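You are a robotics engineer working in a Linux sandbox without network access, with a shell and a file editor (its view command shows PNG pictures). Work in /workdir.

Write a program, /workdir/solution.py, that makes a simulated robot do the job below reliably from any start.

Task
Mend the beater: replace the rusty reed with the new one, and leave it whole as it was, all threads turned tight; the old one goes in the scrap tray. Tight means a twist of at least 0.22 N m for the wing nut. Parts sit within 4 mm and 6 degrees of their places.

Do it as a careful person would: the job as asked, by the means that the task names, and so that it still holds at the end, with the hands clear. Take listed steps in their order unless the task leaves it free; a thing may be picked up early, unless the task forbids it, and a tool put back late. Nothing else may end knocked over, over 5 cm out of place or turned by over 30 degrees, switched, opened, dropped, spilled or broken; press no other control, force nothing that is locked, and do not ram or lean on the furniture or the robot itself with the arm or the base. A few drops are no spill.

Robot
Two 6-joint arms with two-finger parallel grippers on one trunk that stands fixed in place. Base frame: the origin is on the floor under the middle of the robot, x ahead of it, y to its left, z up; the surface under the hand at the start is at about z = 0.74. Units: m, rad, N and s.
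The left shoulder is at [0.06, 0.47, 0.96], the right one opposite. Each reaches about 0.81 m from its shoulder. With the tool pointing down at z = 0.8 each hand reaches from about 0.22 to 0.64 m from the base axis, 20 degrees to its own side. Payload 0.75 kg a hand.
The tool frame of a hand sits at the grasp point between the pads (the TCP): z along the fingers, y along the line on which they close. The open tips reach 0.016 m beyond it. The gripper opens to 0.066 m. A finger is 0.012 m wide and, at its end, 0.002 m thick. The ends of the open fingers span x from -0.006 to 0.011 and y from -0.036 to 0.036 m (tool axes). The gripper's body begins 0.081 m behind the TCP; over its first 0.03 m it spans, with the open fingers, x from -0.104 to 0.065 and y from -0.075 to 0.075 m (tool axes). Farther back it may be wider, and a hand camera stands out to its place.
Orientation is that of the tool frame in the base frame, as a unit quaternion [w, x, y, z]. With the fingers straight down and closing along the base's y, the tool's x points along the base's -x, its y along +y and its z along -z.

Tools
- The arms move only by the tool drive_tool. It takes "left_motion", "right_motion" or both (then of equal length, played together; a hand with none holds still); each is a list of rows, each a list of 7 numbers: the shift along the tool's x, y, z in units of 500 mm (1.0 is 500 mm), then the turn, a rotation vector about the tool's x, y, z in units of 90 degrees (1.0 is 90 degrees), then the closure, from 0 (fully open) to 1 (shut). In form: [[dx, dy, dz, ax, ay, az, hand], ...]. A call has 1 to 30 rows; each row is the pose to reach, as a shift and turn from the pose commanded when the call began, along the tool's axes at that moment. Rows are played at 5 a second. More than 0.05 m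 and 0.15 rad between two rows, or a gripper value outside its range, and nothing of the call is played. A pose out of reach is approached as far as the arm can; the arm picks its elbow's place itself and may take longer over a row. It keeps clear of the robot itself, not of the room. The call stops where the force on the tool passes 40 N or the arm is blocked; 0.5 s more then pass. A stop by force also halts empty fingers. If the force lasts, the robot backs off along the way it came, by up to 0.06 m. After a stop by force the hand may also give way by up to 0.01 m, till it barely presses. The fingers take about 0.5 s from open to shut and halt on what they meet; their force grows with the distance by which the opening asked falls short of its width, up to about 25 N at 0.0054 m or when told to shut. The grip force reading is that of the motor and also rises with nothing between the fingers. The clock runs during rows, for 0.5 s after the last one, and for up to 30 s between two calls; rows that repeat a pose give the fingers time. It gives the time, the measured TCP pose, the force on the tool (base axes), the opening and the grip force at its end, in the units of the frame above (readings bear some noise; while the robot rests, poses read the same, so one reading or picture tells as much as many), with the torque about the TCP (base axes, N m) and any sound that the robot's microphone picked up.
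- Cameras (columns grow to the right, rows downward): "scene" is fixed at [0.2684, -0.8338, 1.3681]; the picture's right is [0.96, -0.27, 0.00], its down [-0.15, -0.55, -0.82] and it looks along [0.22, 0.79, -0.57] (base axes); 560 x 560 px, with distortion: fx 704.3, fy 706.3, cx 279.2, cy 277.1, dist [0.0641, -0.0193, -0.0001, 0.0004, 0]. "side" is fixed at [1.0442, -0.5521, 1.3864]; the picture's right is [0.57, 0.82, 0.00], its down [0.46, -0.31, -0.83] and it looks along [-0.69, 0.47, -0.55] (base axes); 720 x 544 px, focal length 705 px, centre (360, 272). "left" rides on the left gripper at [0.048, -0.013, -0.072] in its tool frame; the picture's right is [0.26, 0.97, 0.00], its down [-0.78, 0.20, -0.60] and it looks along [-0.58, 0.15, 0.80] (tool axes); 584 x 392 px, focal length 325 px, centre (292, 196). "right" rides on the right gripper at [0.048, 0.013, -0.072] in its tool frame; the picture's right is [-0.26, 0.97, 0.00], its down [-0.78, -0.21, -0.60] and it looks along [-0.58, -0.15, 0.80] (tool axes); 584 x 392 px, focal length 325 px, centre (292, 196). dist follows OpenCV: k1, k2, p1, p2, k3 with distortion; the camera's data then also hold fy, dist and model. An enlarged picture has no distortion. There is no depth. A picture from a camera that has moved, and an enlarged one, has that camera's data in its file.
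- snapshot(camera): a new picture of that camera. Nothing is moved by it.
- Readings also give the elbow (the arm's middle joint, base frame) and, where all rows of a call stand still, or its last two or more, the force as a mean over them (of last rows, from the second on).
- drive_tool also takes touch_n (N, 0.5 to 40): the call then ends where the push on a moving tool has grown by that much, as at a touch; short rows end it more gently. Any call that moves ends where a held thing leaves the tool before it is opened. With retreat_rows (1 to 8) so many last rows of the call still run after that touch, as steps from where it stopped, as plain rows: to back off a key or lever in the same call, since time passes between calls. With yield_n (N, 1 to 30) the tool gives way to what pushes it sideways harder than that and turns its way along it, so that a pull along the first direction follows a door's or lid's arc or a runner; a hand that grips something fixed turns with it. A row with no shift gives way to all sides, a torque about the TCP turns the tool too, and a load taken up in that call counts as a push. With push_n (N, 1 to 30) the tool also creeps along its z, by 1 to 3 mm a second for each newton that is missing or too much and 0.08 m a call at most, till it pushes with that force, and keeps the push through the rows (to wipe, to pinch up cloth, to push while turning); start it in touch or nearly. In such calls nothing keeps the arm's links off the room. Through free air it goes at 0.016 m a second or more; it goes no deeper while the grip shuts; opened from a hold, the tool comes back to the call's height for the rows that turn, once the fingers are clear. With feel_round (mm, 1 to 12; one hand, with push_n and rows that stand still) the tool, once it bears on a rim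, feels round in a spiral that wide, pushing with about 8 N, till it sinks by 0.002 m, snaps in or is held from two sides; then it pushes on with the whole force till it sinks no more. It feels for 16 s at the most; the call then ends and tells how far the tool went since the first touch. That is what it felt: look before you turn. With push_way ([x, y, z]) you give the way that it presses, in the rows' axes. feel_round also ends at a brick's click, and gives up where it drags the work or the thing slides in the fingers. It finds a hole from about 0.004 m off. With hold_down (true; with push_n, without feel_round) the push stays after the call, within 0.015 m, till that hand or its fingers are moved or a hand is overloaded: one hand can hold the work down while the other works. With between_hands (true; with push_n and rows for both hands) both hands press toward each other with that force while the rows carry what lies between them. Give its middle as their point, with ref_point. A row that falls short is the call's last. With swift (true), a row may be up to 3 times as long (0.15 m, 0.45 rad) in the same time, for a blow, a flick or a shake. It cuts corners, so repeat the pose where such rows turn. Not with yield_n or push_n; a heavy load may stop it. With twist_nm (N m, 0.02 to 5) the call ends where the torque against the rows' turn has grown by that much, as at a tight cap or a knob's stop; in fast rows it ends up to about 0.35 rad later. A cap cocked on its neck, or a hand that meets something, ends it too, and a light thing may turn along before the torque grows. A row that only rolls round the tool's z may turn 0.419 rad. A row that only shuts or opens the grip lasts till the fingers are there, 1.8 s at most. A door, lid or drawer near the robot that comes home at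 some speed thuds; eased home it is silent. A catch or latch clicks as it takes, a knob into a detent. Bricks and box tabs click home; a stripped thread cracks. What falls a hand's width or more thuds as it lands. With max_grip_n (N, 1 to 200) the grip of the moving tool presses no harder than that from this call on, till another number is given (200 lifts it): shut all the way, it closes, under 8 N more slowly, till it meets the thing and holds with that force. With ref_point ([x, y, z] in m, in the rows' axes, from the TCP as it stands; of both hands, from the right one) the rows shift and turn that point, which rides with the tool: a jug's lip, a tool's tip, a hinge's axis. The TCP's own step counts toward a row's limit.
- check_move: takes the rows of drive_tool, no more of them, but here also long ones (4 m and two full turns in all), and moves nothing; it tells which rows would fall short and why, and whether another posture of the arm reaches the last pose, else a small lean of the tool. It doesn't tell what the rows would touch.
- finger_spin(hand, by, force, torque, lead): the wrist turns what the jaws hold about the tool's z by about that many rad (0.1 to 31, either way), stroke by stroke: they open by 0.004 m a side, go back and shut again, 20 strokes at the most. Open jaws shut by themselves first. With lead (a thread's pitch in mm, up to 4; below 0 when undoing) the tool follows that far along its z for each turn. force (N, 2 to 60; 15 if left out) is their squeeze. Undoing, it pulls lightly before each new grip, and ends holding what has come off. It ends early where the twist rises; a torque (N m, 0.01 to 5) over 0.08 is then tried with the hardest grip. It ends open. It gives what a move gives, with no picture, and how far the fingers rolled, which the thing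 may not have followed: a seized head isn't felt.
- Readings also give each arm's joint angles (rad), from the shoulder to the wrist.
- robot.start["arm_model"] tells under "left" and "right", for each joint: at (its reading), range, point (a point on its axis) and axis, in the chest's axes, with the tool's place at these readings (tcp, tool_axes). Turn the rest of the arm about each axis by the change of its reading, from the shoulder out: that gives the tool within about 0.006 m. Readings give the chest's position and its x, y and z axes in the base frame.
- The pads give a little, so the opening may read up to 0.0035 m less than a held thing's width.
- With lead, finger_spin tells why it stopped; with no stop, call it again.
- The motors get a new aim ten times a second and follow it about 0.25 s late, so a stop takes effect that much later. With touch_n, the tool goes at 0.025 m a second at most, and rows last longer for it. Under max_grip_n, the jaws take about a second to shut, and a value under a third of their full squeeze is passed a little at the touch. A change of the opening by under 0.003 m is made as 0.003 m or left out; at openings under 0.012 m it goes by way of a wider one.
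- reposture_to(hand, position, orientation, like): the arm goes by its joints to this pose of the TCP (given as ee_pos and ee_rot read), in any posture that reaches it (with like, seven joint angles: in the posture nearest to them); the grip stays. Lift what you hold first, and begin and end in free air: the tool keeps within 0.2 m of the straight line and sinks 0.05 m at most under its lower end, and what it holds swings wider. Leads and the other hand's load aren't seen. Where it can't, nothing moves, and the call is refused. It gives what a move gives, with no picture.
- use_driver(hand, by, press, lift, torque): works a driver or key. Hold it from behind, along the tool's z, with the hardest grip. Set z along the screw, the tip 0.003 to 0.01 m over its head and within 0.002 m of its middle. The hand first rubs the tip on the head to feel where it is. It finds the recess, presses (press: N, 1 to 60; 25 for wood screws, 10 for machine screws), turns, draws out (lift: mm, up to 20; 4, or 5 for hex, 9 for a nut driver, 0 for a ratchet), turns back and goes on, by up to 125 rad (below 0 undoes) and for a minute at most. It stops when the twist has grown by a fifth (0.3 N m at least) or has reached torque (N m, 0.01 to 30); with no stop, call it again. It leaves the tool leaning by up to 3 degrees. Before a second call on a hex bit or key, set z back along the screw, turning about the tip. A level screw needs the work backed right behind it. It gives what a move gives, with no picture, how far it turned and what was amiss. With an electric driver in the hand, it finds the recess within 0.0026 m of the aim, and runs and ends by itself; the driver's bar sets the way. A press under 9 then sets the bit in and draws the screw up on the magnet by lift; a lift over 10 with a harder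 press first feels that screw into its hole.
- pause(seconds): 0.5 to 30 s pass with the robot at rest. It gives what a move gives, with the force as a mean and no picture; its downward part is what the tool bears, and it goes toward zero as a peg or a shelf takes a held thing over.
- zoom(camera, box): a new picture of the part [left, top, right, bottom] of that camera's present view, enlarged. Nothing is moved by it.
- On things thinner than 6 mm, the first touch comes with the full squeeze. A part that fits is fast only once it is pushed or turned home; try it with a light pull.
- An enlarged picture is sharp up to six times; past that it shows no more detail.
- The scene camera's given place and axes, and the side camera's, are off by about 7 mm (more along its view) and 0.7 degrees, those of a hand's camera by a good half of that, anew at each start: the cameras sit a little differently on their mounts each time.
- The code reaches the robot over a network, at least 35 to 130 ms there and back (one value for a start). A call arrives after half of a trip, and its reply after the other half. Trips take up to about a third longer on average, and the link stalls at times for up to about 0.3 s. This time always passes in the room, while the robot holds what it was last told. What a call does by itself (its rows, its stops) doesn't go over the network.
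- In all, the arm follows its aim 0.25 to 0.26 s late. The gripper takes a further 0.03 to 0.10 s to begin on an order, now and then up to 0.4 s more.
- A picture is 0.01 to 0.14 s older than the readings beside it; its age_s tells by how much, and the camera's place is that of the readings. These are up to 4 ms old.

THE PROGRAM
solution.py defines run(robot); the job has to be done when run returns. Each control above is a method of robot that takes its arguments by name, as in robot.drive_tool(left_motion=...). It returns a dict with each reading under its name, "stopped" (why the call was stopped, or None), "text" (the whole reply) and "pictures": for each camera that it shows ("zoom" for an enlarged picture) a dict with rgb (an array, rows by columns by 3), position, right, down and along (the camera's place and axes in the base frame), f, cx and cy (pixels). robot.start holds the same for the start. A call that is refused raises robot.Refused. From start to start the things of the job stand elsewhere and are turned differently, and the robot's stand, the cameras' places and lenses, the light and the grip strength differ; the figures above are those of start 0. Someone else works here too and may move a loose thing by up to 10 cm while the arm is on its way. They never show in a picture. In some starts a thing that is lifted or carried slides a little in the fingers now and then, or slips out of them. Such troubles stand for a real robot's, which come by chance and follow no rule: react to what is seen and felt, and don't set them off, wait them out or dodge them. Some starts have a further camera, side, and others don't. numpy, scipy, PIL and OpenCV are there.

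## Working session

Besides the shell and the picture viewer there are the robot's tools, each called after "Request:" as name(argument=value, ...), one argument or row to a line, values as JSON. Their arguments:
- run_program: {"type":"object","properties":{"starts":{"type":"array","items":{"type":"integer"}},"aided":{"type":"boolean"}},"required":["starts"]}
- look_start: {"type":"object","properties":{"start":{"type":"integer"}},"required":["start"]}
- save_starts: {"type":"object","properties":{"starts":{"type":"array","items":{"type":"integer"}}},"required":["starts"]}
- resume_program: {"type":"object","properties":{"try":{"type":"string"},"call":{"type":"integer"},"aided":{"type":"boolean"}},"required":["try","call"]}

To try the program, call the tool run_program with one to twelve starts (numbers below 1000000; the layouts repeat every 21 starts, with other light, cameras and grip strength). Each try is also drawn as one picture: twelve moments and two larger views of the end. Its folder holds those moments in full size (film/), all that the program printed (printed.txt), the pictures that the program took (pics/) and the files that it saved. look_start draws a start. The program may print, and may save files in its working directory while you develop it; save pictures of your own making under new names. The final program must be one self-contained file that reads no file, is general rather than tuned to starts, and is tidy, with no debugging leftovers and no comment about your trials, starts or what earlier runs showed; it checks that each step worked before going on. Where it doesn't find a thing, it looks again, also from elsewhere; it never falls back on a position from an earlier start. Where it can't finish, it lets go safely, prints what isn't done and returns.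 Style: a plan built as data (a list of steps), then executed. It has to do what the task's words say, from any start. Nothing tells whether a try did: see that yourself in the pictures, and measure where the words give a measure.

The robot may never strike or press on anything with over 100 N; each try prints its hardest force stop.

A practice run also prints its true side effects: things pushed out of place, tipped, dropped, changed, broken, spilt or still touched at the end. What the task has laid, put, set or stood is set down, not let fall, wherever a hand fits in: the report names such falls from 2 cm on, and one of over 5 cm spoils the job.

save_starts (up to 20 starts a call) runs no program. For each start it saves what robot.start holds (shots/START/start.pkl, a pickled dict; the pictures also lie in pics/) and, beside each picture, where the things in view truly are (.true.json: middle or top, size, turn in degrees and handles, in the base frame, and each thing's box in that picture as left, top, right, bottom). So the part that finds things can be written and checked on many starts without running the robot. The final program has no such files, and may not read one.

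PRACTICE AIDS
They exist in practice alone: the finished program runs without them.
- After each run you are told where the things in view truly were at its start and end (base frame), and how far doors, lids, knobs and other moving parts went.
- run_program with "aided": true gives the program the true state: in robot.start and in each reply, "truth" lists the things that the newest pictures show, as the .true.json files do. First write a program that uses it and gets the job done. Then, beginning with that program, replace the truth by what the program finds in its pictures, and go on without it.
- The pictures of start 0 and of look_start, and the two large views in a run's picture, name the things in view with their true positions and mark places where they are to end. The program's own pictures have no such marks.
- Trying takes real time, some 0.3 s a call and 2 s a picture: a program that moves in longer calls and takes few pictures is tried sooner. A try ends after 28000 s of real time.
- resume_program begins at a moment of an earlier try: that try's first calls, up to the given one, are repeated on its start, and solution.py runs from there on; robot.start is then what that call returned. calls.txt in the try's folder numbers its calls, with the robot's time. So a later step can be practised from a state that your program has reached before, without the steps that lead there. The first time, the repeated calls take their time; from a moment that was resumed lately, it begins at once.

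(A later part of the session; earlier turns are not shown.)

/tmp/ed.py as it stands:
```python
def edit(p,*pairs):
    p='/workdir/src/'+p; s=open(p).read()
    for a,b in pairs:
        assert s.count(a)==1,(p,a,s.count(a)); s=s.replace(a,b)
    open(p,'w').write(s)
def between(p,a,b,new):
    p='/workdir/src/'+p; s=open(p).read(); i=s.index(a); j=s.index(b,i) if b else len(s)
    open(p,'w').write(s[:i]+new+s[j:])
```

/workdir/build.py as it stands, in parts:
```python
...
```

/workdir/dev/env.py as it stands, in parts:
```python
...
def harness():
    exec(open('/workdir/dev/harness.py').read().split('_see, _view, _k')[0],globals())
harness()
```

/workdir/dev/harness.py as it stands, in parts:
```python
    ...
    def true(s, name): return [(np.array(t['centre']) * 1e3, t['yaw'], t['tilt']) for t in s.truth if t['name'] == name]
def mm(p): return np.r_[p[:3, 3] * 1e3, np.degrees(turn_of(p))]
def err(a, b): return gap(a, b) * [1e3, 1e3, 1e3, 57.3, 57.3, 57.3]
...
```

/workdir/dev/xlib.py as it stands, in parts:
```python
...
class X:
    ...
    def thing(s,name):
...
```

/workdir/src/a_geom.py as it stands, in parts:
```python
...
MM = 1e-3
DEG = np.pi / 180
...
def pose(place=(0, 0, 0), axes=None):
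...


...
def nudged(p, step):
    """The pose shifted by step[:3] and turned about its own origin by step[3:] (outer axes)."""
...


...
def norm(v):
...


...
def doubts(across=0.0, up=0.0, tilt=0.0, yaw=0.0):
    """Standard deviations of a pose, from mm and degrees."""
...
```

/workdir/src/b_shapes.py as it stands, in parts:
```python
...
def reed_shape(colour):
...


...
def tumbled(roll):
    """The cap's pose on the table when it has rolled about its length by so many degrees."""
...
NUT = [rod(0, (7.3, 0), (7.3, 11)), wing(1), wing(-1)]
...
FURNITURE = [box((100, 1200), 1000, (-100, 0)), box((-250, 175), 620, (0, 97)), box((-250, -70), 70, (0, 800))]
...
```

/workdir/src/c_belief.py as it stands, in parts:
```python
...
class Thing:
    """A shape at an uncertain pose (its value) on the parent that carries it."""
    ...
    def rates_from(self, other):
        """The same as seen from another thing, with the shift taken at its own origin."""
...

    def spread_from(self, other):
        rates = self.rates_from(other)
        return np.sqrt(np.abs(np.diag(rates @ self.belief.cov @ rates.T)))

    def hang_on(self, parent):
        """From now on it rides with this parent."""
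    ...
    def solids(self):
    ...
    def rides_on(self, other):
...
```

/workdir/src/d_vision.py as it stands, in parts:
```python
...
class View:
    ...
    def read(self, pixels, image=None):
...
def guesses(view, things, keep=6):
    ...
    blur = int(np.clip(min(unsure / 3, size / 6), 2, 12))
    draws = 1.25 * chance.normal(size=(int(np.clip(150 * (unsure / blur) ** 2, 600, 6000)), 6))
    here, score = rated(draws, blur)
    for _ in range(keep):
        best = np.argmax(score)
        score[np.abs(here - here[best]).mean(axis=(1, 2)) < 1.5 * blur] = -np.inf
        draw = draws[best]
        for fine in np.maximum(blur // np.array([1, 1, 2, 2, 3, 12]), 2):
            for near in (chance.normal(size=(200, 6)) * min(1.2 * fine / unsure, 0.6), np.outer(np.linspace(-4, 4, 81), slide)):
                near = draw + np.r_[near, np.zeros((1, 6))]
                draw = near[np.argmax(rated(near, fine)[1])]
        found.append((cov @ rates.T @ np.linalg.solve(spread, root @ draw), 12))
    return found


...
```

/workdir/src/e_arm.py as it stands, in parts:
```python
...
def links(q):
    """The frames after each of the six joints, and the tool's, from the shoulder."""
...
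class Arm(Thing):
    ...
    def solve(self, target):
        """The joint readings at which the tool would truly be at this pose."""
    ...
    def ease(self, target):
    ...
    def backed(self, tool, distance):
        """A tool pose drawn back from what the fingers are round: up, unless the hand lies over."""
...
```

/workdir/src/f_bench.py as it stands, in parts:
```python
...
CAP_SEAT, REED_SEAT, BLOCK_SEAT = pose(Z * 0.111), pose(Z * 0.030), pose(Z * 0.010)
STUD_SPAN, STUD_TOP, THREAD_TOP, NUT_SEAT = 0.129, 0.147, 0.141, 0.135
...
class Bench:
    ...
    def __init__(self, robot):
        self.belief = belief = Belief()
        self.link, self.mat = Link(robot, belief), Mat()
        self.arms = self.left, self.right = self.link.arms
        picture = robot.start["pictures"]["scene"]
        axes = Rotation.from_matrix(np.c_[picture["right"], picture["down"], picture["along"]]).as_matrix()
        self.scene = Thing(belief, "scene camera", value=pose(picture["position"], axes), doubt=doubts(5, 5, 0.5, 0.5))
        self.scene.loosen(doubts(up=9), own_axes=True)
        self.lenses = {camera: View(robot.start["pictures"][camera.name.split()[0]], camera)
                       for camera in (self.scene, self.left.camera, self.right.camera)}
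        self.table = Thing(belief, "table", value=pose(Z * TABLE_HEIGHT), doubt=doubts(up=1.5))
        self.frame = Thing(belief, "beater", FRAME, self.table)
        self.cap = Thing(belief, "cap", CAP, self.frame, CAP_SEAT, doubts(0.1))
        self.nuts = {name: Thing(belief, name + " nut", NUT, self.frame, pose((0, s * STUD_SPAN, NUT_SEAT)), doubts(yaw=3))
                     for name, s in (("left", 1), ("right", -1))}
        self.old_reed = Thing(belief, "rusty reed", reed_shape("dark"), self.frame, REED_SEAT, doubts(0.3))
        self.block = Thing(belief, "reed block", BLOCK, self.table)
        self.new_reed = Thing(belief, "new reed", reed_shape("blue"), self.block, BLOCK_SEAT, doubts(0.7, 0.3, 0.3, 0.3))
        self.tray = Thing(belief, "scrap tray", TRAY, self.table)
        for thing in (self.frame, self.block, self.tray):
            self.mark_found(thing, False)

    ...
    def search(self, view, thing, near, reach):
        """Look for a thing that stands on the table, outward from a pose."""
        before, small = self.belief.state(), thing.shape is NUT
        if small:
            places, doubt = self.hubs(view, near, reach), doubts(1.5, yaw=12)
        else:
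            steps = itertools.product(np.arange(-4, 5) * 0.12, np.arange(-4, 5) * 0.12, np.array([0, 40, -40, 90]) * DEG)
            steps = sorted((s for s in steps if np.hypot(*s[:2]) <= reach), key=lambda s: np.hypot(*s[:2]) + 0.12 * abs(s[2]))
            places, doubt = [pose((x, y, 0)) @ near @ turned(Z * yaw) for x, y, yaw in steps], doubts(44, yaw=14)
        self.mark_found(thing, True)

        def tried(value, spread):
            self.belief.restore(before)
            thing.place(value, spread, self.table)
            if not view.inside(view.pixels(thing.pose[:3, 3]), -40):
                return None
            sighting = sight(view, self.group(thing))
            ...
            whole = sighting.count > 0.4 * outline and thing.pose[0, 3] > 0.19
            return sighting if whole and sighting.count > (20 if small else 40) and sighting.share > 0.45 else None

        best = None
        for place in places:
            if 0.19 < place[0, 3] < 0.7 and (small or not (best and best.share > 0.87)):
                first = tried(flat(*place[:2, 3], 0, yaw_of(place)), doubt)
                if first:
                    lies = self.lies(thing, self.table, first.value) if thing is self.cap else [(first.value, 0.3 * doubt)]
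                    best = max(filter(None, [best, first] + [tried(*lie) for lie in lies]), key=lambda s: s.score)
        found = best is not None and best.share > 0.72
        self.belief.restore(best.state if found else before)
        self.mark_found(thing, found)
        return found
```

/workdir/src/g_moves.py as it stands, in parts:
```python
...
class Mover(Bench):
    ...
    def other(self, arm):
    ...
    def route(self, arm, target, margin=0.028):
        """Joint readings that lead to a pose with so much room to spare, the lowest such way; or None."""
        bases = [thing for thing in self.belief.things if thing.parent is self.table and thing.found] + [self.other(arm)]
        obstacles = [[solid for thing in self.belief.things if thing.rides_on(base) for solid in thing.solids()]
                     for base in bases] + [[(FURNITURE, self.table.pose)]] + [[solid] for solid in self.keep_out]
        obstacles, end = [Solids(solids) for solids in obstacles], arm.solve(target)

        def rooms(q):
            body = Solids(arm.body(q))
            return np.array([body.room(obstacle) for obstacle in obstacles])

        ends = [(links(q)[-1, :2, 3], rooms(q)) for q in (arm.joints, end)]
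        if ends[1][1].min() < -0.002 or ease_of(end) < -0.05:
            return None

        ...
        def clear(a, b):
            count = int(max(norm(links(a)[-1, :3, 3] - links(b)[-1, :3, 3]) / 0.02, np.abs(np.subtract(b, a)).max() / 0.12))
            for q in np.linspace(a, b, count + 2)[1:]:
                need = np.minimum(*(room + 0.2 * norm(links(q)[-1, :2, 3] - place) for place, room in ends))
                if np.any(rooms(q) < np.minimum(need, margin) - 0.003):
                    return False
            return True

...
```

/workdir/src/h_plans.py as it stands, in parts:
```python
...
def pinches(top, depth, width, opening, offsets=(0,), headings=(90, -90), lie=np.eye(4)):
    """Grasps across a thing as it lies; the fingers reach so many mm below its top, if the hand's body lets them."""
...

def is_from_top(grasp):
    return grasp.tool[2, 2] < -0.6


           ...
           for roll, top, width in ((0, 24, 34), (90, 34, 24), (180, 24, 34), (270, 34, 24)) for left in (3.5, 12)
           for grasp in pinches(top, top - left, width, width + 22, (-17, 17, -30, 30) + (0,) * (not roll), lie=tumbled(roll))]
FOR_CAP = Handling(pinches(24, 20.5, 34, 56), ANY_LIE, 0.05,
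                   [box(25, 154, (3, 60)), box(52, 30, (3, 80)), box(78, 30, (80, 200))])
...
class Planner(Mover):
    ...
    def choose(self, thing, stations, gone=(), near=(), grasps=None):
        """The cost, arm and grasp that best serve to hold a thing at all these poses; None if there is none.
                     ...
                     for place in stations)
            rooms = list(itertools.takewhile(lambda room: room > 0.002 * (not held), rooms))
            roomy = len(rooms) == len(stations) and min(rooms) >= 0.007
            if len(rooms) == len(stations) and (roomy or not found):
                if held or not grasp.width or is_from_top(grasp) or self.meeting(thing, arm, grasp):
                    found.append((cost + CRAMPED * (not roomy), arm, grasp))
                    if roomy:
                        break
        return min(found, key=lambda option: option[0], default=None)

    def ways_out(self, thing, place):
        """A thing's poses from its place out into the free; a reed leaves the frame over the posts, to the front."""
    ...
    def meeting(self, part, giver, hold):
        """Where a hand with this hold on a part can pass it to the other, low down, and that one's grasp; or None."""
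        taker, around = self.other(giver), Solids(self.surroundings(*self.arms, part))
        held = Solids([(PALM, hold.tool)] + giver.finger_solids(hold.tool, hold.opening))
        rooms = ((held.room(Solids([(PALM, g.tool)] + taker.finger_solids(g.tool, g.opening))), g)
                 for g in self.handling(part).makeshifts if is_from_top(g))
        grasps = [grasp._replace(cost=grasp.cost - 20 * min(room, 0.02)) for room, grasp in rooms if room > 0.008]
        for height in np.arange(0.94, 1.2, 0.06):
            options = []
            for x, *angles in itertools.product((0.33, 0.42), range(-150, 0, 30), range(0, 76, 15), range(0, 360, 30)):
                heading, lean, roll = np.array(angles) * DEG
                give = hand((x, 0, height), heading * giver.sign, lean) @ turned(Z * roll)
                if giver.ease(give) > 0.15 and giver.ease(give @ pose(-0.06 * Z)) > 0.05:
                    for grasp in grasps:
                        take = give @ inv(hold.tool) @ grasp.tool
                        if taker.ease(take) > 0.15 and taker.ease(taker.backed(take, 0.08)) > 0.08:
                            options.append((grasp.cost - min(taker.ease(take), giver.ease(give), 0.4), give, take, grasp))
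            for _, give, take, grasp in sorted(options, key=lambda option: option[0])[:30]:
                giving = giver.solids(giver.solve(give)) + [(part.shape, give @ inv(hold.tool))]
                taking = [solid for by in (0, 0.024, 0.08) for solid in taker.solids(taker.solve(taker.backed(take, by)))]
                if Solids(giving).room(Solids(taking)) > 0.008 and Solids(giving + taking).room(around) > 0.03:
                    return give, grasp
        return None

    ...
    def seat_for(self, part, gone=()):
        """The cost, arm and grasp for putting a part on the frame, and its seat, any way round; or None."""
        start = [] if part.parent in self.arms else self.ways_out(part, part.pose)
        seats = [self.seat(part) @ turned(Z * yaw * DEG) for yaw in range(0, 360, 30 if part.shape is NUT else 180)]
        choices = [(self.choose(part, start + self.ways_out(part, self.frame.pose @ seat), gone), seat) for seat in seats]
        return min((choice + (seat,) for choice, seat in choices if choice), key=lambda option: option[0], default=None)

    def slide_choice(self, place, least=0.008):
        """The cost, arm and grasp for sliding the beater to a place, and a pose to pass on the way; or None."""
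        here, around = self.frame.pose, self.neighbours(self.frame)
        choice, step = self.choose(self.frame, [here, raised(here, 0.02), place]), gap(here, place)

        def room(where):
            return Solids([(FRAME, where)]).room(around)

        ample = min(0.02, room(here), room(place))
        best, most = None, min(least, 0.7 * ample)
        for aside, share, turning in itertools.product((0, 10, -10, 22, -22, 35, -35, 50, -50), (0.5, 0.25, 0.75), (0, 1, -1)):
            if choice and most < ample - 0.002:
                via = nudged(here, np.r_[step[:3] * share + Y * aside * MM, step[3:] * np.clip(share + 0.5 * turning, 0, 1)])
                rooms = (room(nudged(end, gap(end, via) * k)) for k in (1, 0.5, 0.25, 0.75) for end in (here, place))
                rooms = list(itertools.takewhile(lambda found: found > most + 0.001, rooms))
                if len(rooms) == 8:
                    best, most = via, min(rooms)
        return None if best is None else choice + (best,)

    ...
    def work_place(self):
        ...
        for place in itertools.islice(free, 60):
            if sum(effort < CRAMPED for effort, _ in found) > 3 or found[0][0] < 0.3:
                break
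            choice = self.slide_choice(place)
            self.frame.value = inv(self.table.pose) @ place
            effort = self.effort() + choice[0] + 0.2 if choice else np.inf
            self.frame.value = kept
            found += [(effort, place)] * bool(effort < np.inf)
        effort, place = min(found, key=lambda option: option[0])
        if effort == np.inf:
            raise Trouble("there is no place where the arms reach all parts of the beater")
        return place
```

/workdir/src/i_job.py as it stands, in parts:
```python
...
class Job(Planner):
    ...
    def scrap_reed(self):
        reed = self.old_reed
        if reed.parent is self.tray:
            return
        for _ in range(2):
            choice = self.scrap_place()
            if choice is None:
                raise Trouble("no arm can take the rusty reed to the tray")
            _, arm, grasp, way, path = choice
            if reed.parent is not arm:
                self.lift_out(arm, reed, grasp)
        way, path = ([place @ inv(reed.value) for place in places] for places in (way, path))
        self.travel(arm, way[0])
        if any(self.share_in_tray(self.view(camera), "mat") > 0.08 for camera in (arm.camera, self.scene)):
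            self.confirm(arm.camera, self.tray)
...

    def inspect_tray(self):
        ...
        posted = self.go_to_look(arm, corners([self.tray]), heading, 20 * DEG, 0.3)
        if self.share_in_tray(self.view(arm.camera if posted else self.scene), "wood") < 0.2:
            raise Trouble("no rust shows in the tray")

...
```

```bash
cd /workdir; export OMP_NUM_THREADS=1 OPENBLAS_NUM_THREADS=1; python - <<'E'
exec(open('/tmp/ed.py').read())
edit('i_job.py',('"mat") > 0.08 for','"mat") > 0.05 for'),('"wood") < 0.2:','"wood") < 0.3:'))
E
awk 'length>120{print FILENAME": "FNR": "length}' src/*.py; cat dev/t5.py; python - <<'E'
import ast,glob,collections,re
src=''.join(open(f).read() for f in sorted(glob.glob('/workdir/src/*.py')))
t=ast.parse(src)
words=collections.Counter(re.findall(r'\w+',src))
for n in ast.walk(t):
    if isinstance(n,(ast.FunctionDef,ast.ClassDef)) and words[n.name]<2: print('unused',n.name)
    if isinstance(n,ast.Name) and isinstance(n.ctx,ast.Store) and words[n.id]<2: print('unused var',n.id)
    if isinstance(n,ast.Attribute) and isinstance(n.ctx,ast.Store) and words[n.attr]<2: print('unused attr',n.attr)
    if isinstance(n,ast.FunctionDef):
        loads={x.id for x in ast.walk(n) if isinstance(x,ast.Name) and isinstance(x.ctx,ast.Load)}
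        for a in n.args.args:
            if a.arg not in loads and a.arg!='self': print('unused arg',n.name,a.arg)
        for x in ast.walk(n):
            if isinstance(x,ast.Name) and isinstance(x.ctx,ast.Store) and x.id not in loads and x.id!='_': print('unused local',n.name,x.id)
E
```

```text
src/d_vision.py: 276: 128
src/f_bench.py: 59: 123
src/f_bench.py: 63: 121
src/f_bench.py: 184: 121
src/f_bench.py: 185: 126
src/f_bench.py: 206: 123
src/g_moves.py: 30: 121
src/g_moves.py: 45: 124
src/h_plans.py: 32: 127
src/h_plans.py: 142: 122
src/h_plans.py: 145: 122
src/h_plans.py: 192: 122
src/h_plans.py: 205: 127
src/h_plans.py: 207: 125
# whole plan on an ideal kinematic robot, vision replaced
exec(open('/workdir/dev/mock.py').read())
class Fake(Job):
    def view(s,c,points=None): s.pics+=1; return s.lenses[c]
    def see(s,*a,**k): return True
    def see_again(s,*a,**k): return True
    def share_in_tray(s,v,c): return c=='wood'
    def search(s,v,t,*a,**k): s.mark_found(t,True); return True
    def seat_for(s,*a,**k):
        c=Job.seat_for(s,*a,**k)
        if not k and len(a)==1: s.costs.append(c and round(c[0],1))
        return c
    costs=[]
_ch=Planner.choose
def fake(i):
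    b=setup(i,Fake); b.pics=0; b.rows=0; b.calls=0; b.mat.add=lambda v:None
    def call(tool,**k): return {'stopped':None}
    b.link.call=call
    for a in b.arms:
        def drive(aims,openings=None,a=a,**o):
            op=np.broadcast_to(a.opening if openings is None else openings,len(aims)); b.rows+=len(aims); b.calls+=1
            a.aim=aims[-1]; a.opening=float(op[-1]); a.joints=a.aim+DROOP-DRAG*a.way; a.cached=None
            a.width=0.007 if a.opening<.01 else .033 if abs(a.opening-.022)<1e-4 else .039 if abs(a.opening-.031)<1e-4 or abs(a.opening-.028)<1e-4 else a.opening
            near=min(b.nuts.values(),key=lambda n:norm(n.pose[:3,3]-a.pose[:3,3])); a.twist=.4*(near.value[2,3]<NUT_SEAT and a.width==.039)
            for s,t in zip((-1,1),a.fingers): t.value=pose(Y*s*a.width/2)
        a.drive=drive
    return b
for i in [int(a) for a in sys.argv[1:]] or range(21):
    b=fake(i); b.costs=[]; out=[]; wp=sp=None; t0=time.time()
    try:
        for w,step,_ in PLAN:
            step(b); out.append(round(b.rows*.2+b.calls*.6))
            if w.startswith('bring'): wp=mm(b.frame.pose)[[0,1,5]].round()
            if w=='take off the cap': sp=(mm(b.cap.pose)[[0,1,5]].round(),desc(b.scrap_place()))
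    except Trouble as e: out+=[w,str(e)]
    print(i,out[-2:],[str(c) for c in b.costs[::2]],'pics',b.pics,wp,sp,f'{time.time()-t0:.0f}s',flush=True)
unused run
unused spread_from
```

```bash
cd /workdir; export OMP_NUM_THREADS=1 OPENBLAS_NUM_THREADS=1; python - <<'E'
exec(open('/tmp/ed.py').read())
edit('c_belief.py',('''    def spread_from(self, other):
        rates = self.rates_from(other)
        return np.sqrt(np.abs(np.diag(rates @ self.belief.cov @ rates.T)))

''',''))
s=open('/workdir/dev/harness.py').read()
s=s.replace("def mm(p):","def _spread_from(self, other):\n    rates = self.rates_from(other)\n    return np.sqrt(np.abs(np.diag(rates @ self.belief.cov @ rates.T)))\nThing.spread_from = _spread_from\ndef mm(p):",1)
open('/workdir/dev/harness.py','w').write(s)
edit('d_vision.py',('''            for near in (chance.normal(size=(200, 6)) * min(1.2 * fine / unsure, 0.6), np.outer(np.linspace(-4, 4, 81), slide)):
''','''            scatter = chance.normal(size=(200, 6)) * min(1.2 * fine / unsure, 0.6)
            for near in (scatter, np.outer(np.linspace(-4, 4, 81), slide)):
'''))
edit('f_bench.py',('''        self.nuts = {name: Thing(belief, name + " nut", NUT, self.frame, pose((0, s * STUD_SPAN, NUT_SEAT)), doubts(yaw=3))
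                     for name, s in (("left", 1), ("right", -1))}
''','''        self.nuts = {name: Thing(belief, name + " nut", NUT, self.frame, pose((0, y, NUT_SEAT)), doubts(yaw=3))
                     for name, y in (("left", STUD_SPAN), ("right", -STUD_SPAN))}
'''),('''        self.new_reed = Thing(belief, "new reed", reed_shape("blue"), self.block, BLOCK_SEAT, doubts(0.7, 0.3, 0.3, 0.3))
''','''        self.new_reed = Thing(belief, "new reed", reed_shape("blue"), self.block, BLOCK_SEAT,
                              doubts(0.7, 0.3, 0.3, 0.3))
'''),('''            steps = itertools.product(np.arange(-4, 5) * 0.12, np.arange(-4, 5) * 0.12, np.array([0, 40, -40, 90]) * DEG)
            steps = sorted((s for s in steps if np.hypot(*s[:2]) <= reach), key=lambda s: np.hypot(*s[:2]) + 0.12 * abs(s[2]))
''','''            shifts, yaws = np.arange(-4, 5) * 0.12, np.array([0, 40, -40, 90]) * DEG
            steps = [step for step in itertools.product(shifts, shifts, yaws) if np.hypot(*step[:2]) <= reach]
            steps.sort(key=lambda step: np.hypot(*step[:2]) + 0.12 * abs(step[2]))
'''),('''                    lies = self.lies(thing, self.table, first.value) if thing is self.cap else [(first.value, 0.3 * doubt)]
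''','''                    lies = [(first.value, 0.3 * doubt)]
                    if thing is self.cap:
                        lies = self.lies(thing, self.table, first.value)
'''))
edit('g_moves.py',('''        bases = [thing for thing in self.belief.things if thing.parent is self.table and thing.found] + [self.other(arm)]
        obstacles = [[solid for thing in self.belief.things if thing.rides_on(base) for solid in thing.solids()]
                     for base in bases] + [[(FURNITURE, self.table.pose)]] + [[solid] for solid in self.keep_out]
''','''        bases = [thing for thing in self.belief.things if thing.parent is self.table and thing.found]
        obstacles = [[solid for thing in self.belief.things if thing.rides_on(base) for solid in thing.solids()]
                     for base in bases + [self.other(arm)]]
        obstacles += [[solid] for solid in [(FURNITURE, self.table.pose)] + self.keep_out]
'''),('''            count = int(max(norm(links(a)[-1, :3, 3] - links(b)[-1, :3, 3]) / 0.02, np.abs(np.subtract(b, a)).max() / 0.12))
''','''            distance = norm(links(a)[-1, :3, 3] - links(b)[-1, :3, 3])
            count = int(max(distance / 0.02, np.abs(np.subtract(b, a)).max() / 0.12))
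'''))
edit('h_plans.py',('''           for grasp in pinches(top, top - left, width, width + 22, (-17, 17, -30, 30) + (0,) * (not roll), lie=tumbled(roll))]
''','''           for offsets in [(-17, 17, -30, 30) + (0,) * (not roll)]
           for grasp in pinches(top, top - left, width, width + 22, offsets, lie=tumbled(roll))]
'''),('''                            options.append((grasp.cost - min(taker.ease(take), giver.ease(give), 0.4), give, take, grasp))
''','''                            ease = min(taker.ease(take), giver.ease(give), 0.4)
                            options.append((grasp.cost - ease, give, take, grasp))
'''),('''                taking = [solid for by in (0, 0.024, 0.08) for solid in taker.solids(taker.solve(taker.backed(take, by)))]
''','''                taking = [solid for by in (0, 0.024, 0.08)
                          for solid in taker.solids(taker.solve(taker.backed(take, by)))]
'''),('''        choices = [(self.choose(part, start + self.ways_out(part, self.frame.pose @ seat), gone), seat) for seat in seats]
        return min((choice + (seat,) for choice, seat in choices if choice), key=lambda option: option[0], default=None)
''','''        choices = [self.choose(part, start + self.ways_out(part, self.frame.pose @ seat), gone) for seat in seats]
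        return cheapest(choice + (seat,) for choice, seat in zip(choices, seats) if choice)
'''),('''        for aside, share, turning in itertools.product((0, 10, -10, 22, -22, 35, -35, 50, -50), (0.5, 0.25, 0.75), (0, 1, -1)):
            if choice and most < ample - 0.002:
                via = nudged(here, np.r_[step[:3] * share + Y * aside * MM, step[3:] * np.clip(share + 0.5 * turning, 0, 1)])
''','''        asides = np.array([0, 10, -10, 22, -22, 35, -35, 50, -50]) * MM
        for aside, share, lead in itertools.product(asides, (0.5, 0.25, 0.75), (0, 0.5, -0.5)):
            if choice and most < ample - 0.002:
                via = nudged(here, np.r_[step[:3] * share + Y * aside, step[3:] * np.clip(share + lead, 0, 1)])
'''),('''def is_from_top(grasp):''','''def cheapest(options):
    """The option of least cost, which is its first entry; None if there is none."""
    return min(options, key=lambda option: option[0], default=None)


def is_from_top(grasp):'''),('''        effort, place = min(found, key=lambda option: option[0])
''','''        effort, place = cheapest(found)
'''))
s=open('/workdir/src/h_plans.py').read()
s=s.replace('return min(found, key=lambda option: option[0], default=None)','return cheapest(found)')
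open('/workdir/src/h_plans.py','w').write(s)
E
awk 'length>120{print FILENAME": "FNR": "length}' src/*.py; head -c 600 src/a_geom.py; (python dev/t5.py 0 2 4 6 8 10 12 14 16 18 20 > /tmp/a.txt 2>&1 &  python dev/t5.py 1 3 5 7 9 11 13 15 17 19 > /tmp/b.txt 2>&1; wait); cat /tmp/a.txt /tmp/b.txt
```

```text
import collections
import contextlib
import functools
import itertools

import cv2
import numpy as np
from scipy.linalg import block_diag
from scipy.spatial import ConvexHull
from scipy.spatial.transform import Rotation

MM = 1e-3
DEG = np.pi / 180
X, Y, Z = np.eye(3)


class Trouble(Exception):
    """A step did not work."""


# ---------------------------------------------------------------- poses

def turn(vector):
    return cv2.Rodrigues(np.array(vector, float))[0]


def turn_of(matrix):
    return Rotation.from_matrix(matrix[:3, :3]).as_rotvec()


def pose(place=(0, 0, 0), axes=None):
  0 [743, 746] ['0.0', '0.0', '0.0', '2.0'] pics 134 [353. -91. -10.] (array([ 458., -108.,  -15.]), '0.35 l lean-24 off0') 23s
2 [752, 755] ['0.0', '0.1', '0.1', '2.0'] pics 135 [ 363. -101.   20.] (array([ 488., -119.,   -0.]), '0.21 l lean-24 off13') 33s
4 [746, 749] ['0.0', '0.0', '0.1', '0.1'] pics 135 [393. -22.   0.] (array([294., -38.,  -0.]), '0.10 l lean-18 off0') 33s
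6 [694, 698] ['0.2', '0.0', '0.0', '0.0'] pics 127 [410.  45.   0.] (array([309.,  42.,   0.]), '0.01 l lean-6 off0') 26s
8 [753, 756] ['0.1', '0.2', '2.0', '2.0'] pics 135 [383.  26.  -0.] (array([488.,  84.,  -0.]), '0.01 l lean-6 off0') 44s
10 [754, 757] ['0.0', '0.0', '0.0', '0.0'] pics 135 [353. -86. -10.] (array([ 458., -103.,  -15.]), '0.42 l lean-24 off0') 45s
12 [766, 769] ['0.0', '0.3', '0.1', '0.0'] pics 135 [363.  27. -20.] (array([503.,  64.,   0.]), '0.00 l lean-0 off0') 46s
14 [755, 758] ['0.0', '0.1', '0.1', '0.0'] pics 134 [ 364. -123.   10.] (array([ 474., -120.,   15.]), '0.52 l lean-30 off13') 34s
16 [763, 766] ['0.0', '0.2', '0.0', '0.0'] pics 135 [384. -38.  10.] (array([503., -75.,  -0.]), '0.17 l lean-18 off0') 42s
18 [741, 744] ['0.0', '0.0', '2.1', '0.0'] pics 135 [363.  14.   0.] (array([263.,  10.,   0.]), '0.01 l lean-6 off0') 58s
20 [753, 756] ['0.0', '0.2', '2.0', '2.0'] pics 135 [364. -23.  10.] (array([488., -60.,  -0.]), '0.04 l lean-12 off0') 29s
1 [731, 734] ['0.0', '0.1', '0.0', '0.0'] pics 135 [363. -42.   0.] (array([473., -78., -15.]), '0.07 l lean-18 off0') 34s
3 [739, 742] ['0.1', '0.0', '0.1', '0.0'] pics 135 [393.  41.  -0.] (array([293.,  38.,  -0.]), '0.00 l lean-0 off0') 41s
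5 [751, 754] ['0.1', '0.2', '2.0', '2.0'] pics 135 [383.  12.  -0.] (array([488.,  69.,   0.]), '0.04 l lean-6 off0') 32s
7 [756, 762] ['0.0', '0.1', '0.0', '0.1'] pics 135 [352.  26.  -0.] (array([458.,  83.,   0.]), '0.00 l lean-0 off0') 27s
9 [739, 741] ['0.0', '0.1', '0.0', '0.0'] pics 135 [ 363. -121.   20.] (array([ 503., -139.,   15.]), '2.46 l lean-30 off13') 95s
11 [742, 745] ['0.0', '0.1', '2.0', '0.0'] pics 137 [363.  -6.   0.] (array([ 473., -103.,   -0.]), '0.07 l lean-6 off0') 31s
13 [755, 757] ['0.0', '0.1', '0.1', '0.0'] pics 135 [ 353. -101.   20.] (array([ 473., -118.,   15.]), '0.23 l lean-24 off0') 26s
15 [752, 755] ['0.1', '0.2', '2.0', '2.0'] pics 135 [383.  12.  -0.] (array([488.,  69.,   0.]), '0.04 l lean-6 off0') 25s
17 [753, 756] ['0.0', '0.1', '2.0', '0.0'] pics 135 [363. -56.  10.] (array([ 488., -113.,  -15.]), '0.11 l lean-18 off0') 58s
19 [754, 757] ['0.1', '0.2', '2.0', '2.0'] pics 135 [383.  -7.   0.] (array([488., -64.,  -0.]), '0.05 l lean-12 off0') 24s
```

```bash
cd /workdir; python - <<'E'
p='/workdir/src/a_geom.py'; s=open(p).read()
s='''"""Mend the beater: nuts and cap off, the rusty reed to the tray, the new one in, cap and nuts on and tight.

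The arms' readings and the cameras' mounts are too rough for the fits of this job. So the poses of arms, cameras
and things are estimated together, by matching the things' edges in the pictures, and each move is aimed by that.
The plan and its execution are at the end of the file.
"""

'''+s
open(p,'w').write(s)
E
mkdir -p old/v30; cp src/* old/v30/; python build.py go.py
```

```text
2323 lines
```

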